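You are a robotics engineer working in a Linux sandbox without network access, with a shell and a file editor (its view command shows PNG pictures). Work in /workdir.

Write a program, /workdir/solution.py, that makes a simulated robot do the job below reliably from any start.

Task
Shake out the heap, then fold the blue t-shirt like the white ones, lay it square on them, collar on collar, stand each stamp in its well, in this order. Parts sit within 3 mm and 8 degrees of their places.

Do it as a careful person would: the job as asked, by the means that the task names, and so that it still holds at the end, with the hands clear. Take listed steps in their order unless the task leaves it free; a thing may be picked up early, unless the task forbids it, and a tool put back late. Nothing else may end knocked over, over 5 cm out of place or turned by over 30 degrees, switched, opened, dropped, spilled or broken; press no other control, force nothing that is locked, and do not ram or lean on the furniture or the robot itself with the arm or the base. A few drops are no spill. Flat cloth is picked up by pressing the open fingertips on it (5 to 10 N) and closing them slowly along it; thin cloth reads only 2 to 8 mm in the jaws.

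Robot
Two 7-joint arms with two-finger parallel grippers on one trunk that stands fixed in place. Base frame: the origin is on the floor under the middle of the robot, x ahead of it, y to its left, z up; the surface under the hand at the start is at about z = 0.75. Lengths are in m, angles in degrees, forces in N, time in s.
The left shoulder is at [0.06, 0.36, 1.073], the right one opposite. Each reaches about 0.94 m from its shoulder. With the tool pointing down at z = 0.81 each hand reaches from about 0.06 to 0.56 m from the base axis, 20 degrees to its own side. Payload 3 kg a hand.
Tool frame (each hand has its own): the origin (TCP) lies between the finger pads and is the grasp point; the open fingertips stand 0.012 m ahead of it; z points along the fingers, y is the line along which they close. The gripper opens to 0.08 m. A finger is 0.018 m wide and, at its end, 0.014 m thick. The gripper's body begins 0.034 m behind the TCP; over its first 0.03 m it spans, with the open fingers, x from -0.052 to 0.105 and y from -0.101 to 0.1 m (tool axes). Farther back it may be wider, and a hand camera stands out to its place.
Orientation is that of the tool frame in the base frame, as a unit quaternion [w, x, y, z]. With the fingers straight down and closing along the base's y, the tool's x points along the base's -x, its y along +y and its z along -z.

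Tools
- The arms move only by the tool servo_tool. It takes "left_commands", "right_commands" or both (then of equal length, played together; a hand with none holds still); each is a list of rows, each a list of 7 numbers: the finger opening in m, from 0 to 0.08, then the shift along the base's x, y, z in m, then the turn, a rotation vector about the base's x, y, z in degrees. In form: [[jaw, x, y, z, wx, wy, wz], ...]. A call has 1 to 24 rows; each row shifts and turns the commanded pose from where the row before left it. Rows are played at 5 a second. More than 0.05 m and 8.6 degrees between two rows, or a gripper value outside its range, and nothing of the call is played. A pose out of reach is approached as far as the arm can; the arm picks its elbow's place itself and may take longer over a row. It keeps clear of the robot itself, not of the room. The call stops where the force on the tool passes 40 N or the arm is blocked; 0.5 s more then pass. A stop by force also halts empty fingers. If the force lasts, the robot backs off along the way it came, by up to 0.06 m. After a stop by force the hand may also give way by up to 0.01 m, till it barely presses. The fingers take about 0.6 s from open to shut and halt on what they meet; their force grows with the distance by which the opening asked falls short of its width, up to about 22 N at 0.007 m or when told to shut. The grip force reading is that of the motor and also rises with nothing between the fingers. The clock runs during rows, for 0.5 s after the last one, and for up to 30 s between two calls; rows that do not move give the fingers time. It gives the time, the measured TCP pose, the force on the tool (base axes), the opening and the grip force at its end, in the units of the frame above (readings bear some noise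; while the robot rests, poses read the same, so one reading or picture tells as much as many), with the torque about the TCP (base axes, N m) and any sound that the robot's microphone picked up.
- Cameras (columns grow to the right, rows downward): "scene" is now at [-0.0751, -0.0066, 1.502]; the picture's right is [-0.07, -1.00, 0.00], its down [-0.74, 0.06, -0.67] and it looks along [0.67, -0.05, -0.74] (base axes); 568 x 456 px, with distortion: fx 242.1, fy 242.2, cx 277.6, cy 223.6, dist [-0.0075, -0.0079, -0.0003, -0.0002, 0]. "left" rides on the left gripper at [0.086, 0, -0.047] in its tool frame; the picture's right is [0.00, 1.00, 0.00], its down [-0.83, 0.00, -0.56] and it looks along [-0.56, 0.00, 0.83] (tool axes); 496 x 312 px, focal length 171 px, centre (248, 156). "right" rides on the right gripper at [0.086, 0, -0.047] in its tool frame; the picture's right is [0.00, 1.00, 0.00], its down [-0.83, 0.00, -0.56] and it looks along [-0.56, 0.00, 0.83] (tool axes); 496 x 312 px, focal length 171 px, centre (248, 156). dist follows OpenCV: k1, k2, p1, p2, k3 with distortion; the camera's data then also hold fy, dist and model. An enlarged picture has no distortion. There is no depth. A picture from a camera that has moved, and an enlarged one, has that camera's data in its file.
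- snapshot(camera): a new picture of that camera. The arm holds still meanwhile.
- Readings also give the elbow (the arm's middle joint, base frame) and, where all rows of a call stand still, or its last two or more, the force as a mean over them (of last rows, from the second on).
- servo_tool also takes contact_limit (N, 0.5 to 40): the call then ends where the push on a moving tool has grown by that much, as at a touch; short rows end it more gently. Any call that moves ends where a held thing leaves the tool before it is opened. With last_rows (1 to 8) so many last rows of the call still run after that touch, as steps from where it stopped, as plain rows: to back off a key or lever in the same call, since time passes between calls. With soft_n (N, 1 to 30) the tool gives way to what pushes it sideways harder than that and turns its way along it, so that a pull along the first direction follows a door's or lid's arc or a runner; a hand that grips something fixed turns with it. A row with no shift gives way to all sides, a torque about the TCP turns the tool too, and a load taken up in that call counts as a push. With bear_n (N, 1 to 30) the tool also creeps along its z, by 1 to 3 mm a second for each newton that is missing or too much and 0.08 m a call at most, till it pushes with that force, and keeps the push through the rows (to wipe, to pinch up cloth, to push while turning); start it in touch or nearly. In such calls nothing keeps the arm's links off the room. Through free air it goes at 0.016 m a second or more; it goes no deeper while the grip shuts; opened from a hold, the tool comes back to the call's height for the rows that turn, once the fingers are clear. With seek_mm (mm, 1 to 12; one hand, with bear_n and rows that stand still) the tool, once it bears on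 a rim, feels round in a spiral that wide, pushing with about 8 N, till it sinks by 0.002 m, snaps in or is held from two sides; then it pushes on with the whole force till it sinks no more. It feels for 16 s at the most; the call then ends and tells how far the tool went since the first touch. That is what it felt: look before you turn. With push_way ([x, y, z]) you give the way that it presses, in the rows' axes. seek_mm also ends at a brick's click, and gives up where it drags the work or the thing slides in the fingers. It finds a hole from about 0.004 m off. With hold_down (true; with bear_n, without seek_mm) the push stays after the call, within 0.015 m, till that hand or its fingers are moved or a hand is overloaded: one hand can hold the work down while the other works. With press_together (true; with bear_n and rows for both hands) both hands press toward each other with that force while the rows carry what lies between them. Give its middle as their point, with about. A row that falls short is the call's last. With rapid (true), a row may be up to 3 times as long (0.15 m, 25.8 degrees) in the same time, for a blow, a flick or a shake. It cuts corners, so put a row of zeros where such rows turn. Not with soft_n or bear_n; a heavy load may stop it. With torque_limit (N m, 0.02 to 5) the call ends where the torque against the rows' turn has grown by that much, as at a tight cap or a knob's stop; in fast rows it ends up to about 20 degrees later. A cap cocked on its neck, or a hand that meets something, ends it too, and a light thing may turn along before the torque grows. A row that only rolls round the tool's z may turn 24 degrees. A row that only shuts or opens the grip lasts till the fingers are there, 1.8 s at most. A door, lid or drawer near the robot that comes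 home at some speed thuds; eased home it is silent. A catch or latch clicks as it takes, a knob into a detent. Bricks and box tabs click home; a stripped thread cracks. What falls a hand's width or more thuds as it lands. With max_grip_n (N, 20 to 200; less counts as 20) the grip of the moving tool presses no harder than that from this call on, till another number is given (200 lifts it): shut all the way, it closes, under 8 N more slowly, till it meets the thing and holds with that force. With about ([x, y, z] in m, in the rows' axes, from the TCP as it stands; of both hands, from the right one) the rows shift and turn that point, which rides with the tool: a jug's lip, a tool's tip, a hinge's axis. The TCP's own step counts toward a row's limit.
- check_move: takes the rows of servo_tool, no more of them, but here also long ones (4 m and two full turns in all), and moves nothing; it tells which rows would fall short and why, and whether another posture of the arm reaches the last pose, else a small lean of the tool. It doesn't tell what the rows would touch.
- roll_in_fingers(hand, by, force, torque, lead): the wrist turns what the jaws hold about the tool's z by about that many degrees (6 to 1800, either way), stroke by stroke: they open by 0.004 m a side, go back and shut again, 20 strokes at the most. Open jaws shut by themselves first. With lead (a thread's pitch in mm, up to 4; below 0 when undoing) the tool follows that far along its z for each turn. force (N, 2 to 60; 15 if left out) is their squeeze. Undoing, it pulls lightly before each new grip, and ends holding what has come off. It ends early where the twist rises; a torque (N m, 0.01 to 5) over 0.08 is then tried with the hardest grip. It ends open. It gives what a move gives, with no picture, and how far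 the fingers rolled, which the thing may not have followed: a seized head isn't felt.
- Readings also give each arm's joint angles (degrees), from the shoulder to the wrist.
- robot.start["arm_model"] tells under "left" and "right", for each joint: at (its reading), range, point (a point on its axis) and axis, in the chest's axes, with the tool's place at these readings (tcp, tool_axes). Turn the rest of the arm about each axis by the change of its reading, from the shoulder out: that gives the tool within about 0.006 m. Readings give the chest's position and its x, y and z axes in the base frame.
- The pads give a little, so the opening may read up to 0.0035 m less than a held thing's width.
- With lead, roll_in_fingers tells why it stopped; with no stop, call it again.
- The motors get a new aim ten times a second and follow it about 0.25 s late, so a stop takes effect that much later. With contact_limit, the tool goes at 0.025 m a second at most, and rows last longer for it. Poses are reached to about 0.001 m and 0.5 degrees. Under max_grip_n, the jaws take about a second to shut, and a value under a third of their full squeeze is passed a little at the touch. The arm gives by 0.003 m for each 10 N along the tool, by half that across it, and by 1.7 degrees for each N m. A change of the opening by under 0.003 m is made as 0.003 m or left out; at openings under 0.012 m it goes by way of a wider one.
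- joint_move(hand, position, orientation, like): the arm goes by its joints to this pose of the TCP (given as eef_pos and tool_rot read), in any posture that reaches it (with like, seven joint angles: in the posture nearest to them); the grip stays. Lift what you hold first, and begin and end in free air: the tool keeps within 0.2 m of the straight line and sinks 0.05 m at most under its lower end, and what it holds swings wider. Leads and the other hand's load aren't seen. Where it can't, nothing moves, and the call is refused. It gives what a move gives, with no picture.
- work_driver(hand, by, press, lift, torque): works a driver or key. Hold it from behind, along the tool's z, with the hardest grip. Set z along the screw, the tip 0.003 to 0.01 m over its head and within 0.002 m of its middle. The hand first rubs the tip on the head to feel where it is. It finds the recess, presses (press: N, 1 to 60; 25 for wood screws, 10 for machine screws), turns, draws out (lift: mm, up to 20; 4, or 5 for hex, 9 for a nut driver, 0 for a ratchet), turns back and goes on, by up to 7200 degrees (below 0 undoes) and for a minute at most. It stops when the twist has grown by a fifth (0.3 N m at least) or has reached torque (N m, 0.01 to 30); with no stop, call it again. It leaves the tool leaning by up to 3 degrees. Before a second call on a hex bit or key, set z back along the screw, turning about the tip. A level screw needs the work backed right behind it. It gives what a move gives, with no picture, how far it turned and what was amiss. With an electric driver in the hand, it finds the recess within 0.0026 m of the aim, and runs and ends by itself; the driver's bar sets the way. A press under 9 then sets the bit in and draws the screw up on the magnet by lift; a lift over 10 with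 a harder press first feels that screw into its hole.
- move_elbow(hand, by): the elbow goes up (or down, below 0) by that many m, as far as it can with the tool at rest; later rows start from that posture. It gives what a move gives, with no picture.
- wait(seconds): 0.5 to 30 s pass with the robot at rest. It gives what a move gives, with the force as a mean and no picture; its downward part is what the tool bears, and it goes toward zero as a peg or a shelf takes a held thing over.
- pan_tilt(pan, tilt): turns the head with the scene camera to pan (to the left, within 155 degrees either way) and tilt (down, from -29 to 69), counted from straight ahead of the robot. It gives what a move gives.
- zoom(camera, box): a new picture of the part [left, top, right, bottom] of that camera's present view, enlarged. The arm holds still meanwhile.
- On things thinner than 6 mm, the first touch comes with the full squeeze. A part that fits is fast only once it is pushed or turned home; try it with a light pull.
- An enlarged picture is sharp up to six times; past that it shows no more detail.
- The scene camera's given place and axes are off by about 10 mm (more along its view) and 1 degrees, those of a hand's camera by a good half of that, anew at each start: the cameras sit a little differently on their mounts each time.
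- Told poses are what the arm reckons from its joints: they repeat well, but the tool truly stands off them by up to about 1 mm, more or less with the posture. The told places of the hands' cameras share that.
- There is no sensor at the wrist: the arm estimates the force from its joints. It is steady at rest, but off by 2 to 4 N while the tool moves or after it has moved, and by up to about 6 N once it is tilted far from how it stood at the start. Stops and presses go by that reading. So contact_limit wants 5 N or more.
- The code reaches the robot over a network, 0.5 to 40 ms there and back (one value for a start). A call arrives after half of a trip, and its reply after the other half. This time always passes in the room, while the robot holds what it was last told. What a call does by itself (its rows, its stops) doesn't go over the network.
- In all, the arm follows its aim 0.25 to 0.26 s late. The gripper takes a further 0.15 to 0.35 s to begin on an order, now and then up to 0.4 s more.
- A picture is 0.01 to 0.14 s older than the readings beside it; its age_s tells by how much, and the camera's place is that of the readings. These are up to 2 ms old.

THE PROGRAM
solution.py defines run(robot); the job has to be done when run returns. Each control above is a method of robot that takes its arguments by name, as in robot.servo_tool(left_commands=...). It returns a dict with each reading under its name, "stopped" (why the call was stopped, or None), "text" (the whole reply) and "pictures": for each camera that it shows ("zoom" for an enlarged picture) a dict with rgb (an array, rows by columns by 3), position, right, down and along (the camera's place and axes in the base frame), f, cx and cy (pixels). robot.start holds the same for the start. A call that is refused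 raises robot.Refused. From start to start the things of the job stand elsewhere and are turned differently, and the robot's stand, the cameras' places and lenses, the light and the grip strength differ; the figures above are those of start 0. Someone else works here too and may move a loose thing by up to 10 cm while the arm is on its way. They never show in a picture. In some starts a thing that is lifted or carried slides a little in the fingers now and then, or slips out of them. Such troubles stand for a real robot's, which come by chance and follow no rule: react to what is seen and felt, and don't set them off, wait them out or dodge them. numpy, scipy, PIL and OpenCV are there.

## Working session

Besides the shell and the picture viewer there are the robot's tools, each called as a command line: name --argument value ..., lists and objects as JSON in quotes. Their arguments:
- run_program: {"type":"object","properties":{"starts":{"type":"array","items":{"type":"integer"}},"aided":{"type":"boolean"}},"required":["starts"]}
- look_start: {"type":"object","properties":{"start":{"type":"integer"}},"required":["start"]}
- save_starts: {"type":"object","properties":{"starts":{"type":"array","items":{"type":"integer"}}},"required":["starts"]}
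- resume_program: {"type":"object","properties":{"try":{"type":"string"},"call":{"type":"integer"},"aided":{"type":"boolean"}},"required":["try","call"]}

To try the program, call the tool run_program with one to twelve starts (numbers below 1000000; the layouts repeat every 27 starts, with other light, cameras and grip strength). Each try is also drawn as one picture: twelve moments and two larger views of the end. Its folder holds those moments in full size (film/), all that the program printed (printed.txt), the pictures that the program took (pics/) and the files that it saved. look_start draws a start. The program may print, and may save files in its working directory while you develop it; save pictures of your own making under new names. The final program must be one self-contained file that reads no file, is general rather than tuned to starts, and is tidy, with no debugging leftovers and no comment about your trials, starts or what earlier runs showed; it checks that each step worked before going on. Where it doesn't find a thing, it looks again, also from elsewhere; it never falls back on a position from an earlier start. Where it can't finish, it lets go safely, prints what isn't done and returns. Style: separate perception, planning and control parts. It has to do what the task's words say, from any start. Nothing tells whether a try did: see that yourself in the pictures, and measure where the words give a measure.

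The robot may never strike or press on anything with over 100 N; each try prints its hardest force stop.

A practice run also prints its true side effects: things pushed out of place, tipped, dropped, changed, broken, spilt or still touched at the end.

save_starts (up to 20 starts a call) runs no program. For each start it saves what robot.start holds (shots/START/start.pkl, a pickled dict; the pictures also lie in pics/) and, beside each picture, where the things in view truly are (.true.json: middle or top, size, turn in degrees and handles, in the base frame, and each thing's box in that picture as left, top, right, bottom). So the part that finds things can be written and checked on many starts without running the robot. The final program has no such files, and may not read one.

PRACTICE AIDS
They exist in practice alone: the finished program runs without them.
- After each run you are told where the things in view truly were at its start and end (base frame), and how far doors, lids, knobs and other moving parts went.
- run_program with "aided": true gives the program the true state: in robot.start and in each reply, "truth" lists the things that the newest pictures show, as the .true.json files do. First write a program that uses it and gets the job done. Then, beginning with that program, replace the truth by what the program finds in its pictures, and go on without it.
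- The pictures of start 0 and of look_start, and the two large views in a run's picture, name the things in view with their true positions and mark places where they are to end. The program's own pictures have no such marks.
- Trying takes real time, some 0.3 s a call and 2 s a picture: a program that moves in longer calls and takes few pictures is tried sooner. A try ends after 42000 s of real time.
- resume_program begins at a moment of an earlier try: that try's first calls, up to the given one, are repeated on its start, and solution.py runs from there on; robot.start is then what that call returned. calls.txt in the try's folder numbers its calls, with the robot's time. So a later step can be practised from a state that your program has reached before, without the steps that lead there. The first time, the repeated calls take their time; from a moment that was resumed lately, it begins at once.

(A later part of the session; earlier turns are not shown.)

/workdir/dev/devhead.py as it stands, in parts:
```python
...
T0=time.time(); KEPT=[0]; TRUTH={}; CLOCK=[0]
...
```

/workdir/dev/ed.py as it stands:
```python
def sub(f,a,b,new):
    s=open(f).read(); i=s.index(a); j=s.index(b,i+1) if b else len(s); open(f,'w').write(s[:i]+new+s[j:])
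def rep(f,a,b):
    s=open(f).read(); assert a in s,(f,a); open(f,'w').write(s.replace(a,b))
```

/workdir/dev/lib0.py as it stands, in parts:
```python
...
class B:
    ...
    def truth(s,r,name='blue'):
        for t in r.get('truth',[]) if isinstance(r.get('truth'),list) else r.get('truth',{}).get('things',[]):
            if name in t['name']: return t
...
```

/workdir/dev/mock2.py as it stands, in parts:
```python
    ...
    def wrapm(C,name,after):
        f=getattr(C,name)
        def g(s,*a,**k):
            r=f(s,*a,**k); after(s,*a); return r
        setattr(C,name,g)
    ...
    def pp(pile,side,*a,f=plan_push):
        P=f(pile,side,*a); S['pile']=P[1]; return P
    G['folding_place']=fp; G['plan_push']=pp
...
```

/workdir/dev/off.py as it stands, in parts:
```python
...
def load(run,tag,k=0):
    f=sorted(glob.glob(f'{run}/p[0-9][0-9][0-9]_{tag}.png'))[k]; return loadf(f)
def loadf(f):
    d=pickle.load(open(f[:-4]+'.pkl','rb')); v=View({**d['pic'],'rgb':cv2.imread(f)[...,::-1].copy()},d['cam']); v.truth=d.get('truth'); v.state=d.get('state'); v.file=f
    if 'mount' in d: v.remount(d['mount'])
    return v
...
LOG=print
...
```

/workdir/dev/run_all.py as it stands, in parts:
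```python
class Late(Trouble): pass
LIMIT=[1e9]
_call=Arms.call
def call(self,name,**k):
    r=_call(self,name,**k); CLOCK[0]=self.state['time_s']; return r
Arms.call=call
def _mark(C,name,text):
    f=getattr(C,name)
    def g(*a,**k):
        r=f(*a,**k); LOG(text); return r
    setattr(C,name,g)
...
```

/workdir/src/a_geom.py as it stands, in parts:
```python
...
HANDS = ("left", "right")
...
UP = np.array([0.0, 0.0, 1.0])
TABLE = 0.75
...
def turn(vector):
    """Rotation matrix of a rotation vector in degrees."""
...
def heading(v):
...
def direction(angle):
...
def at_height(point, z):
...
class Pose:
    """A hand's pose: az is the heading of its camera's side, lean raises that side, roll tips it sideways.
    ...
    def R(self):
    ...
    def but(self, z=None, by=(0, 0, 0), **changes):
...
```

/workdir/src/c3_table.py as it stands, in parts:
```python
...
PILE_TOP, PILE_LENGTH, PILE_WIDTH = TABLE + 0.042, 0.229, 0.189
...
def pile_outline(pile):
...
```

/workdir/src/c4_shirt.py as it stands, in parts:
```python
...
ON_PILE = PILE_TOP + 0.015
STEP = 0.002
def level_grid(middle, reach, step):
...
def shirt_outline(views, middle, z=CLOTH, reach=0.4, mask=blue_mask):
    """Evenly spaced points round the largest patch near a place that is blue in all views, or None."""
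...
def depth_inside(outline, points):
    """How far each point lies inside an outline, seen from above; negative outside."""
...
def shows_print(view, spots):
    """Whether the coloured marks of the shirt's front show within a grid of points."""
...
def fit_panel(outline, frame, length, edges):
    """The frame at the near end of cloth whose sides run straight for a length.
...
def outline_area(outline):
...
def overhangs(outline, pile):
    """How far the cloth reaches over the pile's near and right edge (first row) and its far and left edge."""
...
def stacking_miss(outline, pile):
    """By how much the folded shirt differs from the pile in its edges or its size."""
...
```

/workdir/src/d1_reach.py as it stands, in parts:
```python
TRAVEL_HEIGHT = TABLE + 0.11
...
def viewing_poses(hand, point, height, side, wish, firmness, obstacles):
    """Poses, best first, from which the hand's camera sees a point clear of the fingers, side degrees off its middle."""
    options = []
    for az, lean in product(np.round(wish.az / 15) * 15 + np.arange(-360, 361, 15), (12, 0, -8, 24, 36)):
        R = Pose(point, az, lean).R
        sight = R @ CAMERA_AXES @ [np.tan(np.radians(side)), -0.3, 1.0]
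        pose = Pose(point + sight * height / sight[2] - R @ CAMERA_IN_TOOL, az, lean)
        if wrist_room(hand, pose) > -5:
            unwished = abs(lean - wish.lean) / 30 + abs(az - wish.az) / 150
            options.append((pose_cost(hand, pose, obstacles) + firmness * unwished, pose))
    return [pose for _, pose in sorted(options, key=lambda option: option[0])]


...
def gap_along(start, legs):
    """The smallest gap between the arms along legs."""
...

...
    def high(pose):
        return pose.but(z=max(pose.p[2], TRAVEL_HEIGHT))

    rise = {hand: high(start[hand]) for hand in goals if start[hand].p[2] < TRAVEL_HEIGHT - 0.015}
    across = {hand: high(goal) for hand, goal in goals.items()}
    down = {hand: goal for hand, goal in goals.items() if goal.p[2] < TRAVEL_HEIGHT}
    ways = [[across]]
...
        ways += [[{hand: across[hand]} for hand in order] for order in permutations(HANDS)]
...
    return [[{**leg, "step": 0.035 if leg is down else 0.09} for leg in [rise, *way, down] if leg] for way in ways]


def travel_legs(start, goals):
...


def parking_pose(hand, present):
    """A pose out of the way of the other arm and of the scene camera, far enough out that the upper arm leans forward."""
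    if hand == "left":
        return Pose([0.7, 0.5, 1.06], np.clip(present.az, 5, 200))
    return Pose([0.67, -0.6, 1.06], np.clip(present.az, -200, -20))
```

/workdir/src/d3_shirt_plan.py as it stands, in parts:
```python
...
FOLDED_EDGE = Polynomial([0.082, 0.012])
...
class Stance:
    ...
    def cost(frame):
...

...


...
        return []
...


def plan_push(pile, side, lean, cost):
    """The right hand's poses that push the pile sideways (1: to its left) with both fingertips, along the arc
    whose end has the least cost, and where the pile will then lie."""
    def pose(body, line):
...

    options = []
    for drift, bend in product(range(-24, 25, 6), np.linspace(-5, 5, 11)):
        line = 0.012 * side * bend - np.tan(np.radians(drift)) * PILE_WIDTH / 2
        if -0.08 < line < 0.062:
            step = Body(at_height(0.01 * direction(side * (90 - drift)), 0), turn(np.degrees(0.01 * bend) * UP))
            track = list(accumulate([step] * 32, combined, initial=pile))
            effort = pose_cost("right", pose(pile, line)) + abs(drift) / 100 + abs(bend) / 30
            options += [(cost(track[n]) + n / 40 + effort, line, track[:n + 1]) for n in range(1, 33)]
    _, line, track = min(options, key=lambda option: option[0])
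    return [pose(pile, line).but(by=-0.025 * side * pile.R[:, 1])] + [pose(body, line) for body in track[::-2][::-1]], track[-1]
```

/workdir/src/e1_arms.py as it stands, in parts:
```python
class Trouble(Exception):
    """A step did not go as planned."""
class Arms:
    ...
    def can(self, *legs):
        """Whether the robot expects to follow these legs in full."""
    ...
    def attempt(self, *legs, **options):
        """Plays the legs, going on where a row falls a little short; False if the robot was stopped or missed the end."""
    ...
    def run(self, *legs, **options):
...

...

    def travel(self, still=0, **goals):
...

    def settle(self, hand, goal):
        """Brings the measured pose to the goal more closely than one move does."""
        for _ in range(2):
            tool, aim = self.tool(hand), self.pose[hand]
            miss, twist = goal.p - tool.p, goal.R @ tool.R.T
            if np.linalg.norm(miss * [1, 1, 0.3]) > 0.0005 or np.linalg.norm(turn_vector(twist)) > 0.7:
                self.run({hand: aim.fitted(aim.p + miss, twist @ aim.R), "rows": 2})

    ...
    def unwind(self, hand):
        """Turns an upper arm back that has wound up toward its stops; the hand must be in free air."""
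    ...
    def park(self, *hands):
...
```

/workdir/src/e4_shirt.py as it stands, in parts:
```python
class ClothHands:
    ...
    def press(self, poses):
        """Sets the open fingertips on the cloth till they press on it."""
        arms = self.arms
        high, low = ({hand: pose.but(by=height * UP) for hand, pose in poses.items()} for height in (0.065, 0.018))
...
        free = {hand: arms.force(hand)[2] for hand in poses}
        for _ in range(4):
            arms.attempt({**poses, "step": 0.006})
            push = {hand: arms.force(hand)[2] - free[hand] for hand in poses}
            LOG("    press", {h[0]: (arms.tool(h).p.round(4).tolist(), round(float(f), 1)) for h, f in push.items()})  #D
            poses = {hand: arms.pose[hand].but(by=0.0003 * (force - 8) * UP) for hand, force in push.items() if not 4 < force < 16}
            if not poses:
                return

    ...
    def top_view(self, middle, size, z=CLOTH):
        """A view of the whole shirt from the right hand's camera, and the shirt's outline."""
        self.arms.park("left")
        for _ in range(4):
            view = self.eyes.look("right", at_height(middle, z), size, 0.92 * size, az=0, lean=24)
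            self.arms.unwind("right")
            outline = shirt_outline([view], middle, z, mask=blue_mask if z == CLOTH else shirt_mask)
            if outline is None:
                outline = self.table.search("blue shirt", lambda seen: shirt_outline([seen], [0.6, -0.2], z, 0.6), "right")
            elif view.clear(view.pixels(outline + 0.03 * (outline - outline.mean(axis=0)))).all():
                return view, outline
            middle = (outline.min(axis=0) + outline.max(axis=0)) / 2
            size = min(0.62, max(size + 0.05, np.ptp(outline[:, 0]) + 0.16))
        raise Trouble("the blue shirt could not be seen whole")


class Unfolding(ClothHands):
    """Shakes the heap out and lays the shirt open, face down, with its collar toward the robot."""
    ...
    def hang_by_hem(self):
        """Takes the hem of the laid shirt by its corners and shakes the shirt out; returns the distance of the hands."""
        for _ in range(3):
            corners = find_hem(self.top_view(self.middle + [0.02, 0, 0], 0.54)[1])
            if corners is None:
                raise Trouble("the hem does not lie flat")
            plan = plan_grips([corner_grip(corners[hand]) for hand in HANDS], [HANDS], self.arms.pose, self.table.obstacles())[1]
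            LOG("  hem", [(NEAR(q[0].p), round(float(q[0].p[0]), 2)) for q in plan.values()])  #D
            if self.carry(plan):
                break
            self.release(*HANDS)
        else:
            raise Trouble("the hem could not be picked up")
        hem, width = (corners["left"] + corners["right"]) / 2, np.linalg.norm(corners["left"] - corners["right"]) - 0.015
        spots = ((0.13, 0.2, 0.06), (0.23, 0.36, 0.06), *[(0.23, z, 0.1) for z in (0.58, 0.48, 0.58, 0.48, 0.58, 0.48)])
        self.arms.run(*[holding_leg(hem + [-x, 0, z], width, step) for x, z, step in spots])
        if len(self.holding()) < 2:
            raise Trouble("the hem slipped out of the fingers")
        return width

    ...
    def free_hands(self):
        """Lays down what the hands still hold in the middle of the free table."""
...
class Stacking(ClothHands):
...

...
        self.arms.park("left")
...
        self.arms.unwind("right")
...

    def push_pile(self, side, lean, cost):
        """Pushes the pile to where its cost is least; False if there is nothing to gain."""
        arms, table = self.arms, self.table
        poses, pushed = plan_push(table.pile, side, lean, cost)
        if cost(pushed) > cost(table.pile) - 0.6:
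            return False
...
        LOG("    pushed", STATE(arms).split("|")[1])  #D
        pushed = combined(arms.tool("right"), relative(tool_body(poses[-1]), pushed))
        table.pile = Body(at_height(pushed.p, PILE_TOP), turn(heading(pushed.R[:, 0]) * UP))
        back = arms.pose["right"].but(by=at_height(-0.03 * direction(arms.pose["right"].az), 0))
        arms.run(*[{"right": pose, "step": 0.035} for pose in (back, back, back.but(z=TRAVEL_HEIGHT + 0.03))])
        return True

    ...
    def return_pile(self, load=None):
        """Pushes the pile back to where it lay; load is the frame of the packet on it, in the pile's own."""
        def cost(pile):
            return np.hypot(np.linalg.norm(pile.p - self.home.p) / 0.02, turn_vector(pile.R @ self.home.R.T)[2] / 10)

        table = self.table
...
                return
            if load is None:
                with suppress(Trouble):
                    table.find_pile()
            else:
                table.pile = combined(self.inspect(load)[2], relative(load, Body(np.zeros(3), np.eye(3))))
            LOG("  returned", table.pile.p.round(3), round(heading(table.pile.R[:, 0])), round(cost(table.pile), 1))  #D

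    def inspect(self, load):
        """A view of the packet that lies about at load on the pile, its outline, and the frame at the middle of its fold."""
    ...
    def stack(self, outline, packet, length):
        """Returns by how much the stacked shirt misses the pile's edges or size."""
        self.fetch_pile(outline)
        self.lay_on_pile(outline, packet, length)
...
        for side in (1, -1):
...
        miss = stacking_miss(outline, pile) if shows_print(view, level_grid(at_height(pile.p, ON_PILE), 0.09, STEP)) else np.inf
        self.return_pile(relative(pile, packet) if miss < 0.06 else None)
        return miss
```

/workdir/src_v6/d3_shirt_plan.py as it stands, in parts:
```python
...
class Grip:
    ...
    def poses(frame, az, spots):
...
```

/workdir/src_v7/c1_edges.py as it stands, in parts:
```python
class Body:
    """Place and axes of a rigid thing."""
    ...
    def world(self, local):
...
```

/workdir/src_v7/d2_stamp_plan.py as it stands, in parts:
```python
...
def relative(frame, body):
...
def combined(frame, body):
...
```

```bash
cd /workdir; python - <<'E'
exec(open('dev/ed.py').read())
f='src/d1_reach.py'
sub(f,'def travel_legs','def parking_pose','''def travel_ways(start, goals):
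    """Ways up, across and down to the goals, together or in turn; those that keep the arms well apart come first."""
    def high(pose):
        return pose.but(z=max(pose.p[2], TRAVEL_HEIGHT))

    rise = {hand: high(start[hand]) for hand in goals if start[hand].p[2] < TRAVEL_HEIGHT - 0.015}
    across = {hand: high(goal) for hand, goal in goals.items()}
    down = {hand: goal for hand, goal in goals.items() if goal.p[2] < TRAVEL_HEIGHT}
    ways = [[across]]
    if len(goals) == 2:
        ways += [[{hand: across[hand]} for hand in order] for order in permutations(HANDS)]
        ways.sort(key=lambda way: -min(0.09, round(gap_along({**start, **rise}, way), 3)))
    return [[{**leg, "step": 0.042 if leg is down else 0.09} for leg in [rise, *way, down] if leg] for way in ways]


def travel_legs(start, goals):
    return travel_ways(start, goals)[0]


''')
rep(f,'0.042 if leg is down','0.035 if leg is down')
f='src/e1_arms.py'
sub(f,'    def travel(self','    def settle','''    def way_to(self, goals):
        """Legs through free air to the goals, if possible such that the robot expects to follow them."""
        ways = travel_ways(self.pose, goals)
        return next((way for way in ways if len(ways) == 1 or self.can(*way)), ways[0])

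    def travel(self, still=0, **goals):
        self.run(*self.way_to(goals), *[goals] * still)

''')
f='src/d3_shirt_plan.py'
sub(f,'def plan_push','    options = []\n    for drift','''def pushing_pose(pile, side, lean, along, across, height):
    """The right hand's pose with its fingertips' front edges at a place beside the pile, facing its left (side 1) or right."""
    cos, sin = direction(lean)
    point = pile.world([along, -side * (across + 0.009 * cos + 0.012 * sin), 0])
    return Pose(at_height(point, height + 0.012 * cos - 0.009 * sin), heading(pile.R[:, 0]) - 180 - 90 * side, lean)


def tucking_poses(outline, pile, side):
    """The right hand's poses that tuck in cloth hanging over the pile's right (side 1) or left edge, if there is any."""
    local = pile.local(outline) * [1, -side, 1] - [0, PILE_WIDTH / 2, 0]
    over = local[:, 1].max()
    if over < 0.012:
        return []
    along = np.clip(np.average(local[:, 0], weights=np.maximum(0, local[:, 1] - over / 2)), -0.05, 0.05)
    return [pushing_pose(pile, side, 38, along, PILE_WIDTH / 2 + across, PILE_TOP + height)
            for across, height in ((over + 0.02, 0), (0.012, 0.012), (-0.01, 0.014), (-0.01, 0.014), (0.03, 0.014))]


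def plan_push(pile, side, lean, cost):
    """The right hand's poses that push the pile sideways (1: to its left) with both fingertips, along the arc
    whose end has the least cost, and where the pile will then lie."""
    def pose(body, line):
        return pushing_pose(body, side, lean, np.clip(line, -0.05, 0.025), PILE_WIDTH / 2, TABLE + 0.011)

''')
f='src/e4_shirt.py'
rep(f,'arms.run(*travel_legs(arms.pose, high), {**low, "rows": 3}, low)','arms.run(*arms.way_to(high), {**low, "rows": 3}, low)')
rep(f,'for height in (0.07, 0.018)','for height in (0.065, 0.018)')
sub(f,'        arms.park("left")\n        arms.travel(right=poses[0].but(z=TRAVEL','        LOG("    pushed"','''        self.push([*poses, poses[-1]])
''')
rep(f,'    def push_pile(self','''    def push(self, poses):
        """Brings the right hand down to the first pose and on through the others."""
        self.arms.park("left")
        self.arms.travel(right=poses[0].but(z=TRAVEL_HEIGHT + 0.07))
        self.arms.unwind("right")
        self.arms.attempt(*[{"right": pose, "step": 0.035} for pose in (poses[0], *poses)])

    def push_pile(self''')
rep(f,'''        for _ in range(3):
            if self.home is None or cost(table.pile) < 1.5 or not self.push_pile(-1, 35, cost):''','''        for lean in (27, 20, 14):
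            if self.home is None or cost(table.pile) < 1.2 or not self.push_pile(-1, lean, cost):''')
sub(f,'        view, outline, packet = self.inspect(Body','        miss = stacking_miss','''        pile, load = self.table.pile, Body([-PILE_LENGTH / 2, 0, 0], np.eye(3))
        view, outline, packet = self.inspect(load)
        for side in (1, -1):
            if stacking_miss(outline, pile) < 0.07 and (poses := tucking_poses(outline, pile, side)):
                self.push(poses)
                view, outline, packet = self.inspect(load)
''')
E
cat >> dev/run_all.py <<'E'
_hold=Unfolding.holding; _open=Unfolding.lay_open; _cuffs=Unfolding.stretch
def lay_open(s):
    if time.time()-T0>4500: raise Trouble('late')
    try: return _open(s)
    except KeyboardInterrupt: s.free_hands(); raise Trouble('late')
def stretch(s):
    if time.time()-T0>7000: raise KeyboardInterrupt()
    return _cuffs(s)
Unfolding.lay_open=lay_open; Unfolding.stretch=stretch
E
dev/build.sh src/f_main.py dev/run_all.py && python dev/mock2.py 0 5 9 14 16 25 21; python - <<'E'
exec(open('dev/off.py').read())
print([round(outline_area(shirt_outline([v:=loadf(f)],v.truth['blue t-shirt']['centre'])),3) for f in sorted(glob.glob('runs/019_*/p*lay_open.png'))])
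for s in (9,20,15,24,16,14):
    v=load(f'runs/019_start{s}','stack'); w=v.truth['folded white t-shirt']; P=Body(at_height(w['centre'],PILE_TOP),turn((w['yaw']+90)*UP)); o=shirt_outline([v],P.p,ON_PILE,mask=shirt_mask)
    fr=relative(P,fit_panel(o,combined(P,Body([-.11,0,0],np.eye(3))),0.17,{1:FOLDED_EDGE,-1:FOLDED_EDGE}))
    print(s,(overhangs(o,P)*1000).round().tolist(),round(stacking_miss(o,P),3),depth_inside(o,pile_outline(P)[:4]).round(3),fr.p.round(3),round(heading(fr.R[:,0])),shows_print(v,level_grid(at_height(P.p,ON_PILE),.09,STEP)))
E
```

```text
0 172.1 101 1 {'travel/park/top_view/fold_sides/fold_shirt': [0.033, 0.072, 31.596]}
Not done: folding and stacking the shirt (the blue shirt could not be laid open).
5 427.7 257 1 {'press/carry/fold/fold_sides': [0.024, 0.087, 37.274], 'follow/carry/lay_on_pile/stack/fold_shirt': [0.092, -0.029, -6.804], 'follow/lay_on_pile/stack/fold_shirt/<lambda>': [0.086, -0.009, -6.588], 'travel/push/stack/fold_shirt': [0.047, -0.215, 21.661], 'push/stack/fold_shirt/<lambda>': [0.12, -0.182, 21.661], 'travel/look/top_view/inspect/stack': [0.164, -0.003, 21.661], 'travel/push/push_pile/return_pile/stack': [0.459, -0.014, 21.661], 'push/push_pile/return_pile/stack/fold_shirt': [0.492, -0.014, 21.661], 'push_pile/return_pile/stack/fold_shirt': [0.446, -0.073, 21.661], 'travel/look/top_view/inspect/return_pile': [0.433, -0.032, 21.661]}
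9 171.1 101 1 
14 173.7 101 1 {'follow/carry/fold/fold_sides/fold_shirt': [0.025, 0.018, 9.46], 'travel/push/push_pile/fetch_pile/stack': [0.783, -0.004, 21.661], 'push/push_pile/fetch_pile/stack/fold_shirt': [0.801, -0.005, 21.661]}
16 172.5 101 1 {'press/carry/fold/fold_sides': [0.03, 0.059, 23.548], 'follow/carry/fold/fold_sides/fold_shirt': [0.029, 0.019, 21.711]}
25 179.2 104 1 
Not done: folding and stacking the shirt (the blue shirt could not be laid open).
21 422.6 250 1 
[0.141, 0.129, 0.139, 0.113, 0.136, 0.13, 0.137, 0.137, 0.136]
    print 565
9 [[17.0, -3.0], [-0.0, 11.0]] 0.017 [-0.022  0.003 -0.004 -0.017] [-0.127  0.004  0.   ] 1 True
    print 603
20 [[18.0, 5.0], [4.0, 26.0]] 0.031 [-0.016  0.003 -0.01  -0.023] [-0.124  0.015  0.   ] 0 True
    print 595
15 [[13.0, 7.0], [7.0, 19.0]] 0.026 [-0.005 -0.005 -0.005 -0.008] [-0.124  0.012  0.   ] -4 True
    print 598
24 [[17.0, 12.0], [19.0, 24.0]] 0.037 [-0.008 -0.     0.    -0.011] [-0.126  0.007  0.   ] -1 True
    print 553
16 [[20.0, 11.0], [6.0, 32.0]] 0.044 [-0.025  0.008  0.001 -0.016] [-0.134 -0.003  0.   ] 7 True
    print 0
14 [[-114.0, -138.0], [51.0, 139.0]] 0.175 [ 0.031 -0.115 -0.195 -0.144] [0.029 0.167 0.   ] -37 False
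```

```bash
cd /workdir; python - <<'E'
exec(open('dev/ed.py').read())
rep('src/d1_reach.py','[0.7, 0.5, 1.06]','[0.63, 0.66, 1.08]')
rep('dev/mock2.py',"P=f(pile,side,*a); S['pile']=P[1]; return P","return f(pile,side,*a)\n    wrapm(Stacking,'push_pile',lambda s,*a:S.update(pile=s.table.pile))")
E
dev/build.sh src/f_main.py dev/run_all.py && python dev/mock2.py 0 5 2 10 15 20 21 24
```

```text
0 173.9 101 1 
5 191.4 108 1 {'press/carry/fold/fold_sides': [0.026, 0.263, 58.427], 'follow/carry/lay_on_pile/stack/fold_shirt': [0.091, -0.029, -6.769], 'follow/lay_on_pile/stack/fold_shirt/<lambda>': [0.085, -0.009, -6.551], 'travel/push/push_pile/return_pile': [0.553, -0.031, 6.241], 'push/push_pile/return_pile/stack': [0.602, -0.014, 6.241], 'push_pile/return_pile/stack': [0.57, -0.073, 6.241], 'travel/look/top_view/inspect/return_pile': [0.559, -0.032, 6.241]}
2 173.7 101 1 
10 173.7 101 1 
15 168.7 101 1 
20 174.5 101 1 
21 175.3 101 1 
24 173.9 101 1 
```

```bash
cd /workdir; python dev/mock2.py 5 >/dev/null; grep -av 'press\|pinched' /tmp/mock/log.txt | tail -24 | cut -c1-170
```

```text
81/2     print 0
81/2 OPEN
81/2   side 1 [ 0.816 -0.108  0.755] 180 [160. 159. 157. 155. 204. 232. 175.] 2
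81/5     plan 3.6 {'l': (0, [34, 40, 22], []), 'r': (0, [8, 0, 0], [])}
99/5   side 1 [ 0.816 -0.106  0.755] -179 [92. 92. 91. 91. 91. 90. 89.] 0
99/5   side -1 [ 0.816 -0.111  0.755] 180 [162. 161. 159. 157. 209. 234. 178.] 2
99/7     plan 2.6 {'l': (-15, [8, 16, 28], []), 'r': (45, [22, 16, 16], [15, 15, 15, 15, 15, 15])}
115/8   side -1 [ 0.816 -0.116  0.755] 179 [98. 98. 97. 97. 96. 95. 95.] 0
115/9     plan 1.8 {'l': (-45, [22, 22, 22], []), 'r': (-90, [-8, -8, -8], [])}
133/9   packet [ 0.605 -0.108  0.755] 180 0.224 -0.09 [0.213 0.091]
133/9   pile [ 0.63  -0.411  0.792] -24 7.6
140/10     pushed  r [0.691, -0.394, 0.77] w=0.08 F=[0.0, 0.0, 0.0] q=[14, 2, 5, 122, 0, 56, 19]
142/10   pile [ 0.647 -0.294  0.792] 10 1.0
148/11     pushed  r [0.696, -0.116, 0.77] w=0.08 F=[0.0, 0.0, 0.0] q=[14, 2, 5, 122, 0, 56, 19]
150/11   pile [ 0.759 -0.017  0.792] -7 0.4
170/12   stacked [[1.0, -1.0], [1.0, 1.0]] 0.002 0.858
170/12     print 222
177/12     pushed  r [0.817, -0.241, 0.768] w=0.08 F=[0.0, 0.0, 0.0] q=[14, 2, 5, 122, 0, 56, 19]
181/12   stacked [[-1.0, -1.0], [0.0, 0.0]] 0.001 0.858
181/12   returned [ 0.756 -0.332  0.792] -44 7.7
186/12     pushed  r [0.667, -0.306, 0.769] w=0.08 F=[0.0, 0.0, 0.0] q=[14, 2, 5, 122, 0, 56, 19]
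190/13   stacked [[0.0, -0.0], [1.0, 2.0]] 0.002 0.858
190/13   returned [ 0.694 -0.421  0.792] -12 3.4
190/13 STACKED
```

```bash
cd /workdir; python - <<'E'
exec(open('dev/ed.py').read())
rep('src/d3_shirt_plan.py','''            options += [(cost(track[n]) + n / 40 + effort, line, track[:n + 1]) for n in range(1, 33)]
''','''            costs = np.array([cost(body) for body in track[1:]])
            setbacks = np.maximum.accumulate(costs - np.minimum.accumulate(costs))
            options += [(costs[n] + n / 40 + effort, line, track[:n + 2]) for n in np.nonzero(setbacks < 0.5)[0]]
''')
E
dev/build.sh src/f_main.py dev/run_all.py && python dev/mock2.py 5 24 && grep -a 'pile\|returned' /tmp/mock/log.txt; cp -r src src_v8
```

```text
5 171.9 101 1 {'press/carry/fold/fold_sides': [0.026, 0.263, 58.427]}
24 173.9 101 1 
135/7   pile [ 0.596 -0.62   0.792] 29 13.0
144/8   pile [ 0.508 -0.399  0.792] 1 0.1
173/9   returned [ 0.592 -0.622  0.792] 29 0.2
```

```bash
cd /workdir && ls && wc -l src/*.py solution.py && cat dev/run_all.py && cat dev/build.sh
```

```text
dev
pics
runs
shots
solution.py
src
src_v6
src_v7
src_v8
start0
v
    84 src/a_geom.py
   115 src/b_view.py
    83 src/c1_edges.py
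   237 src/c2_stamps.py
    57 src/c3_table.py
   150 src/c4_shirt.py
   128 src/d1_reach.py
    77 src/d2_stamp_plan.py
   248 src/d3_shirt_plan.py
   178 src/e1_arms.py
   134 src/e2_survey.py
   144 src/e3_stamps.py
   383 src/e4_shirt.py
    34 src/f_main.py
  2127 solution.py
  4179 total
class Late(Trouble): pass
LIMIT=[1e9]
_call=Arms.call
def call(self,name,**k):
    r=_call(self,name,**k); CLOCK[0]=self.state['time_s']; return r
Arms.call=call
def _mark(C,name,text):
    f=getattr(C,name)
    def g(*a,**k):
        r=f(*a,**k); LOG(text); return r
    setattr(C,name,g)
_mark(StampWork,'clear_the_way','CLEARED'); _mark(Unfolding,'lay_open','OPEN'); _mark(Stacking,'stack','STACKED'); _mark(StampWork,'seat_all','SEATED')
_hold=Unfolding.holding; _open=Unfolding.lay_open; _cuffs=Unfolding.stretch
def lay_open(s):
    if time.time()-T0>4500: raise Trouble('late')
    try: return _open(s)
    except KeyboardInterrupt: s.free_hands(); raise Trouble('late')
def stretch(s):
    if time.time()-T0>7000: raise KeyboardInterrupt()
    return _cuffs(s)
Unfolding.lay_open=lay_open; Unfolding.stretch=stretch
#!/bin/bash
# build.sh MAINFILE : development build with logging
cd /workdir; for f in src/[a-e]*.py dev/devhead.py "$@"; do cat $f; echo; echo; done > solution.py; python -c "exec(open('solution.py').read())"
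```

```bash
cd /workdir && dev/build.sh src/f_main.py dev/run_all.py && tail -30 solution.py | head -5; ls runs | tail -3; df -h . | tail -1; nproc
```

```text
        except Trouble as trouble:
            print(f"Not done: {job} ({trouble}).")
            arms.let_go()
    with suppress(Trouble):
        arms.park(*HANDS)
020_start24
020_start5
020_start9
/dev/vda        252G  4.6G   77G   6% /
2
```

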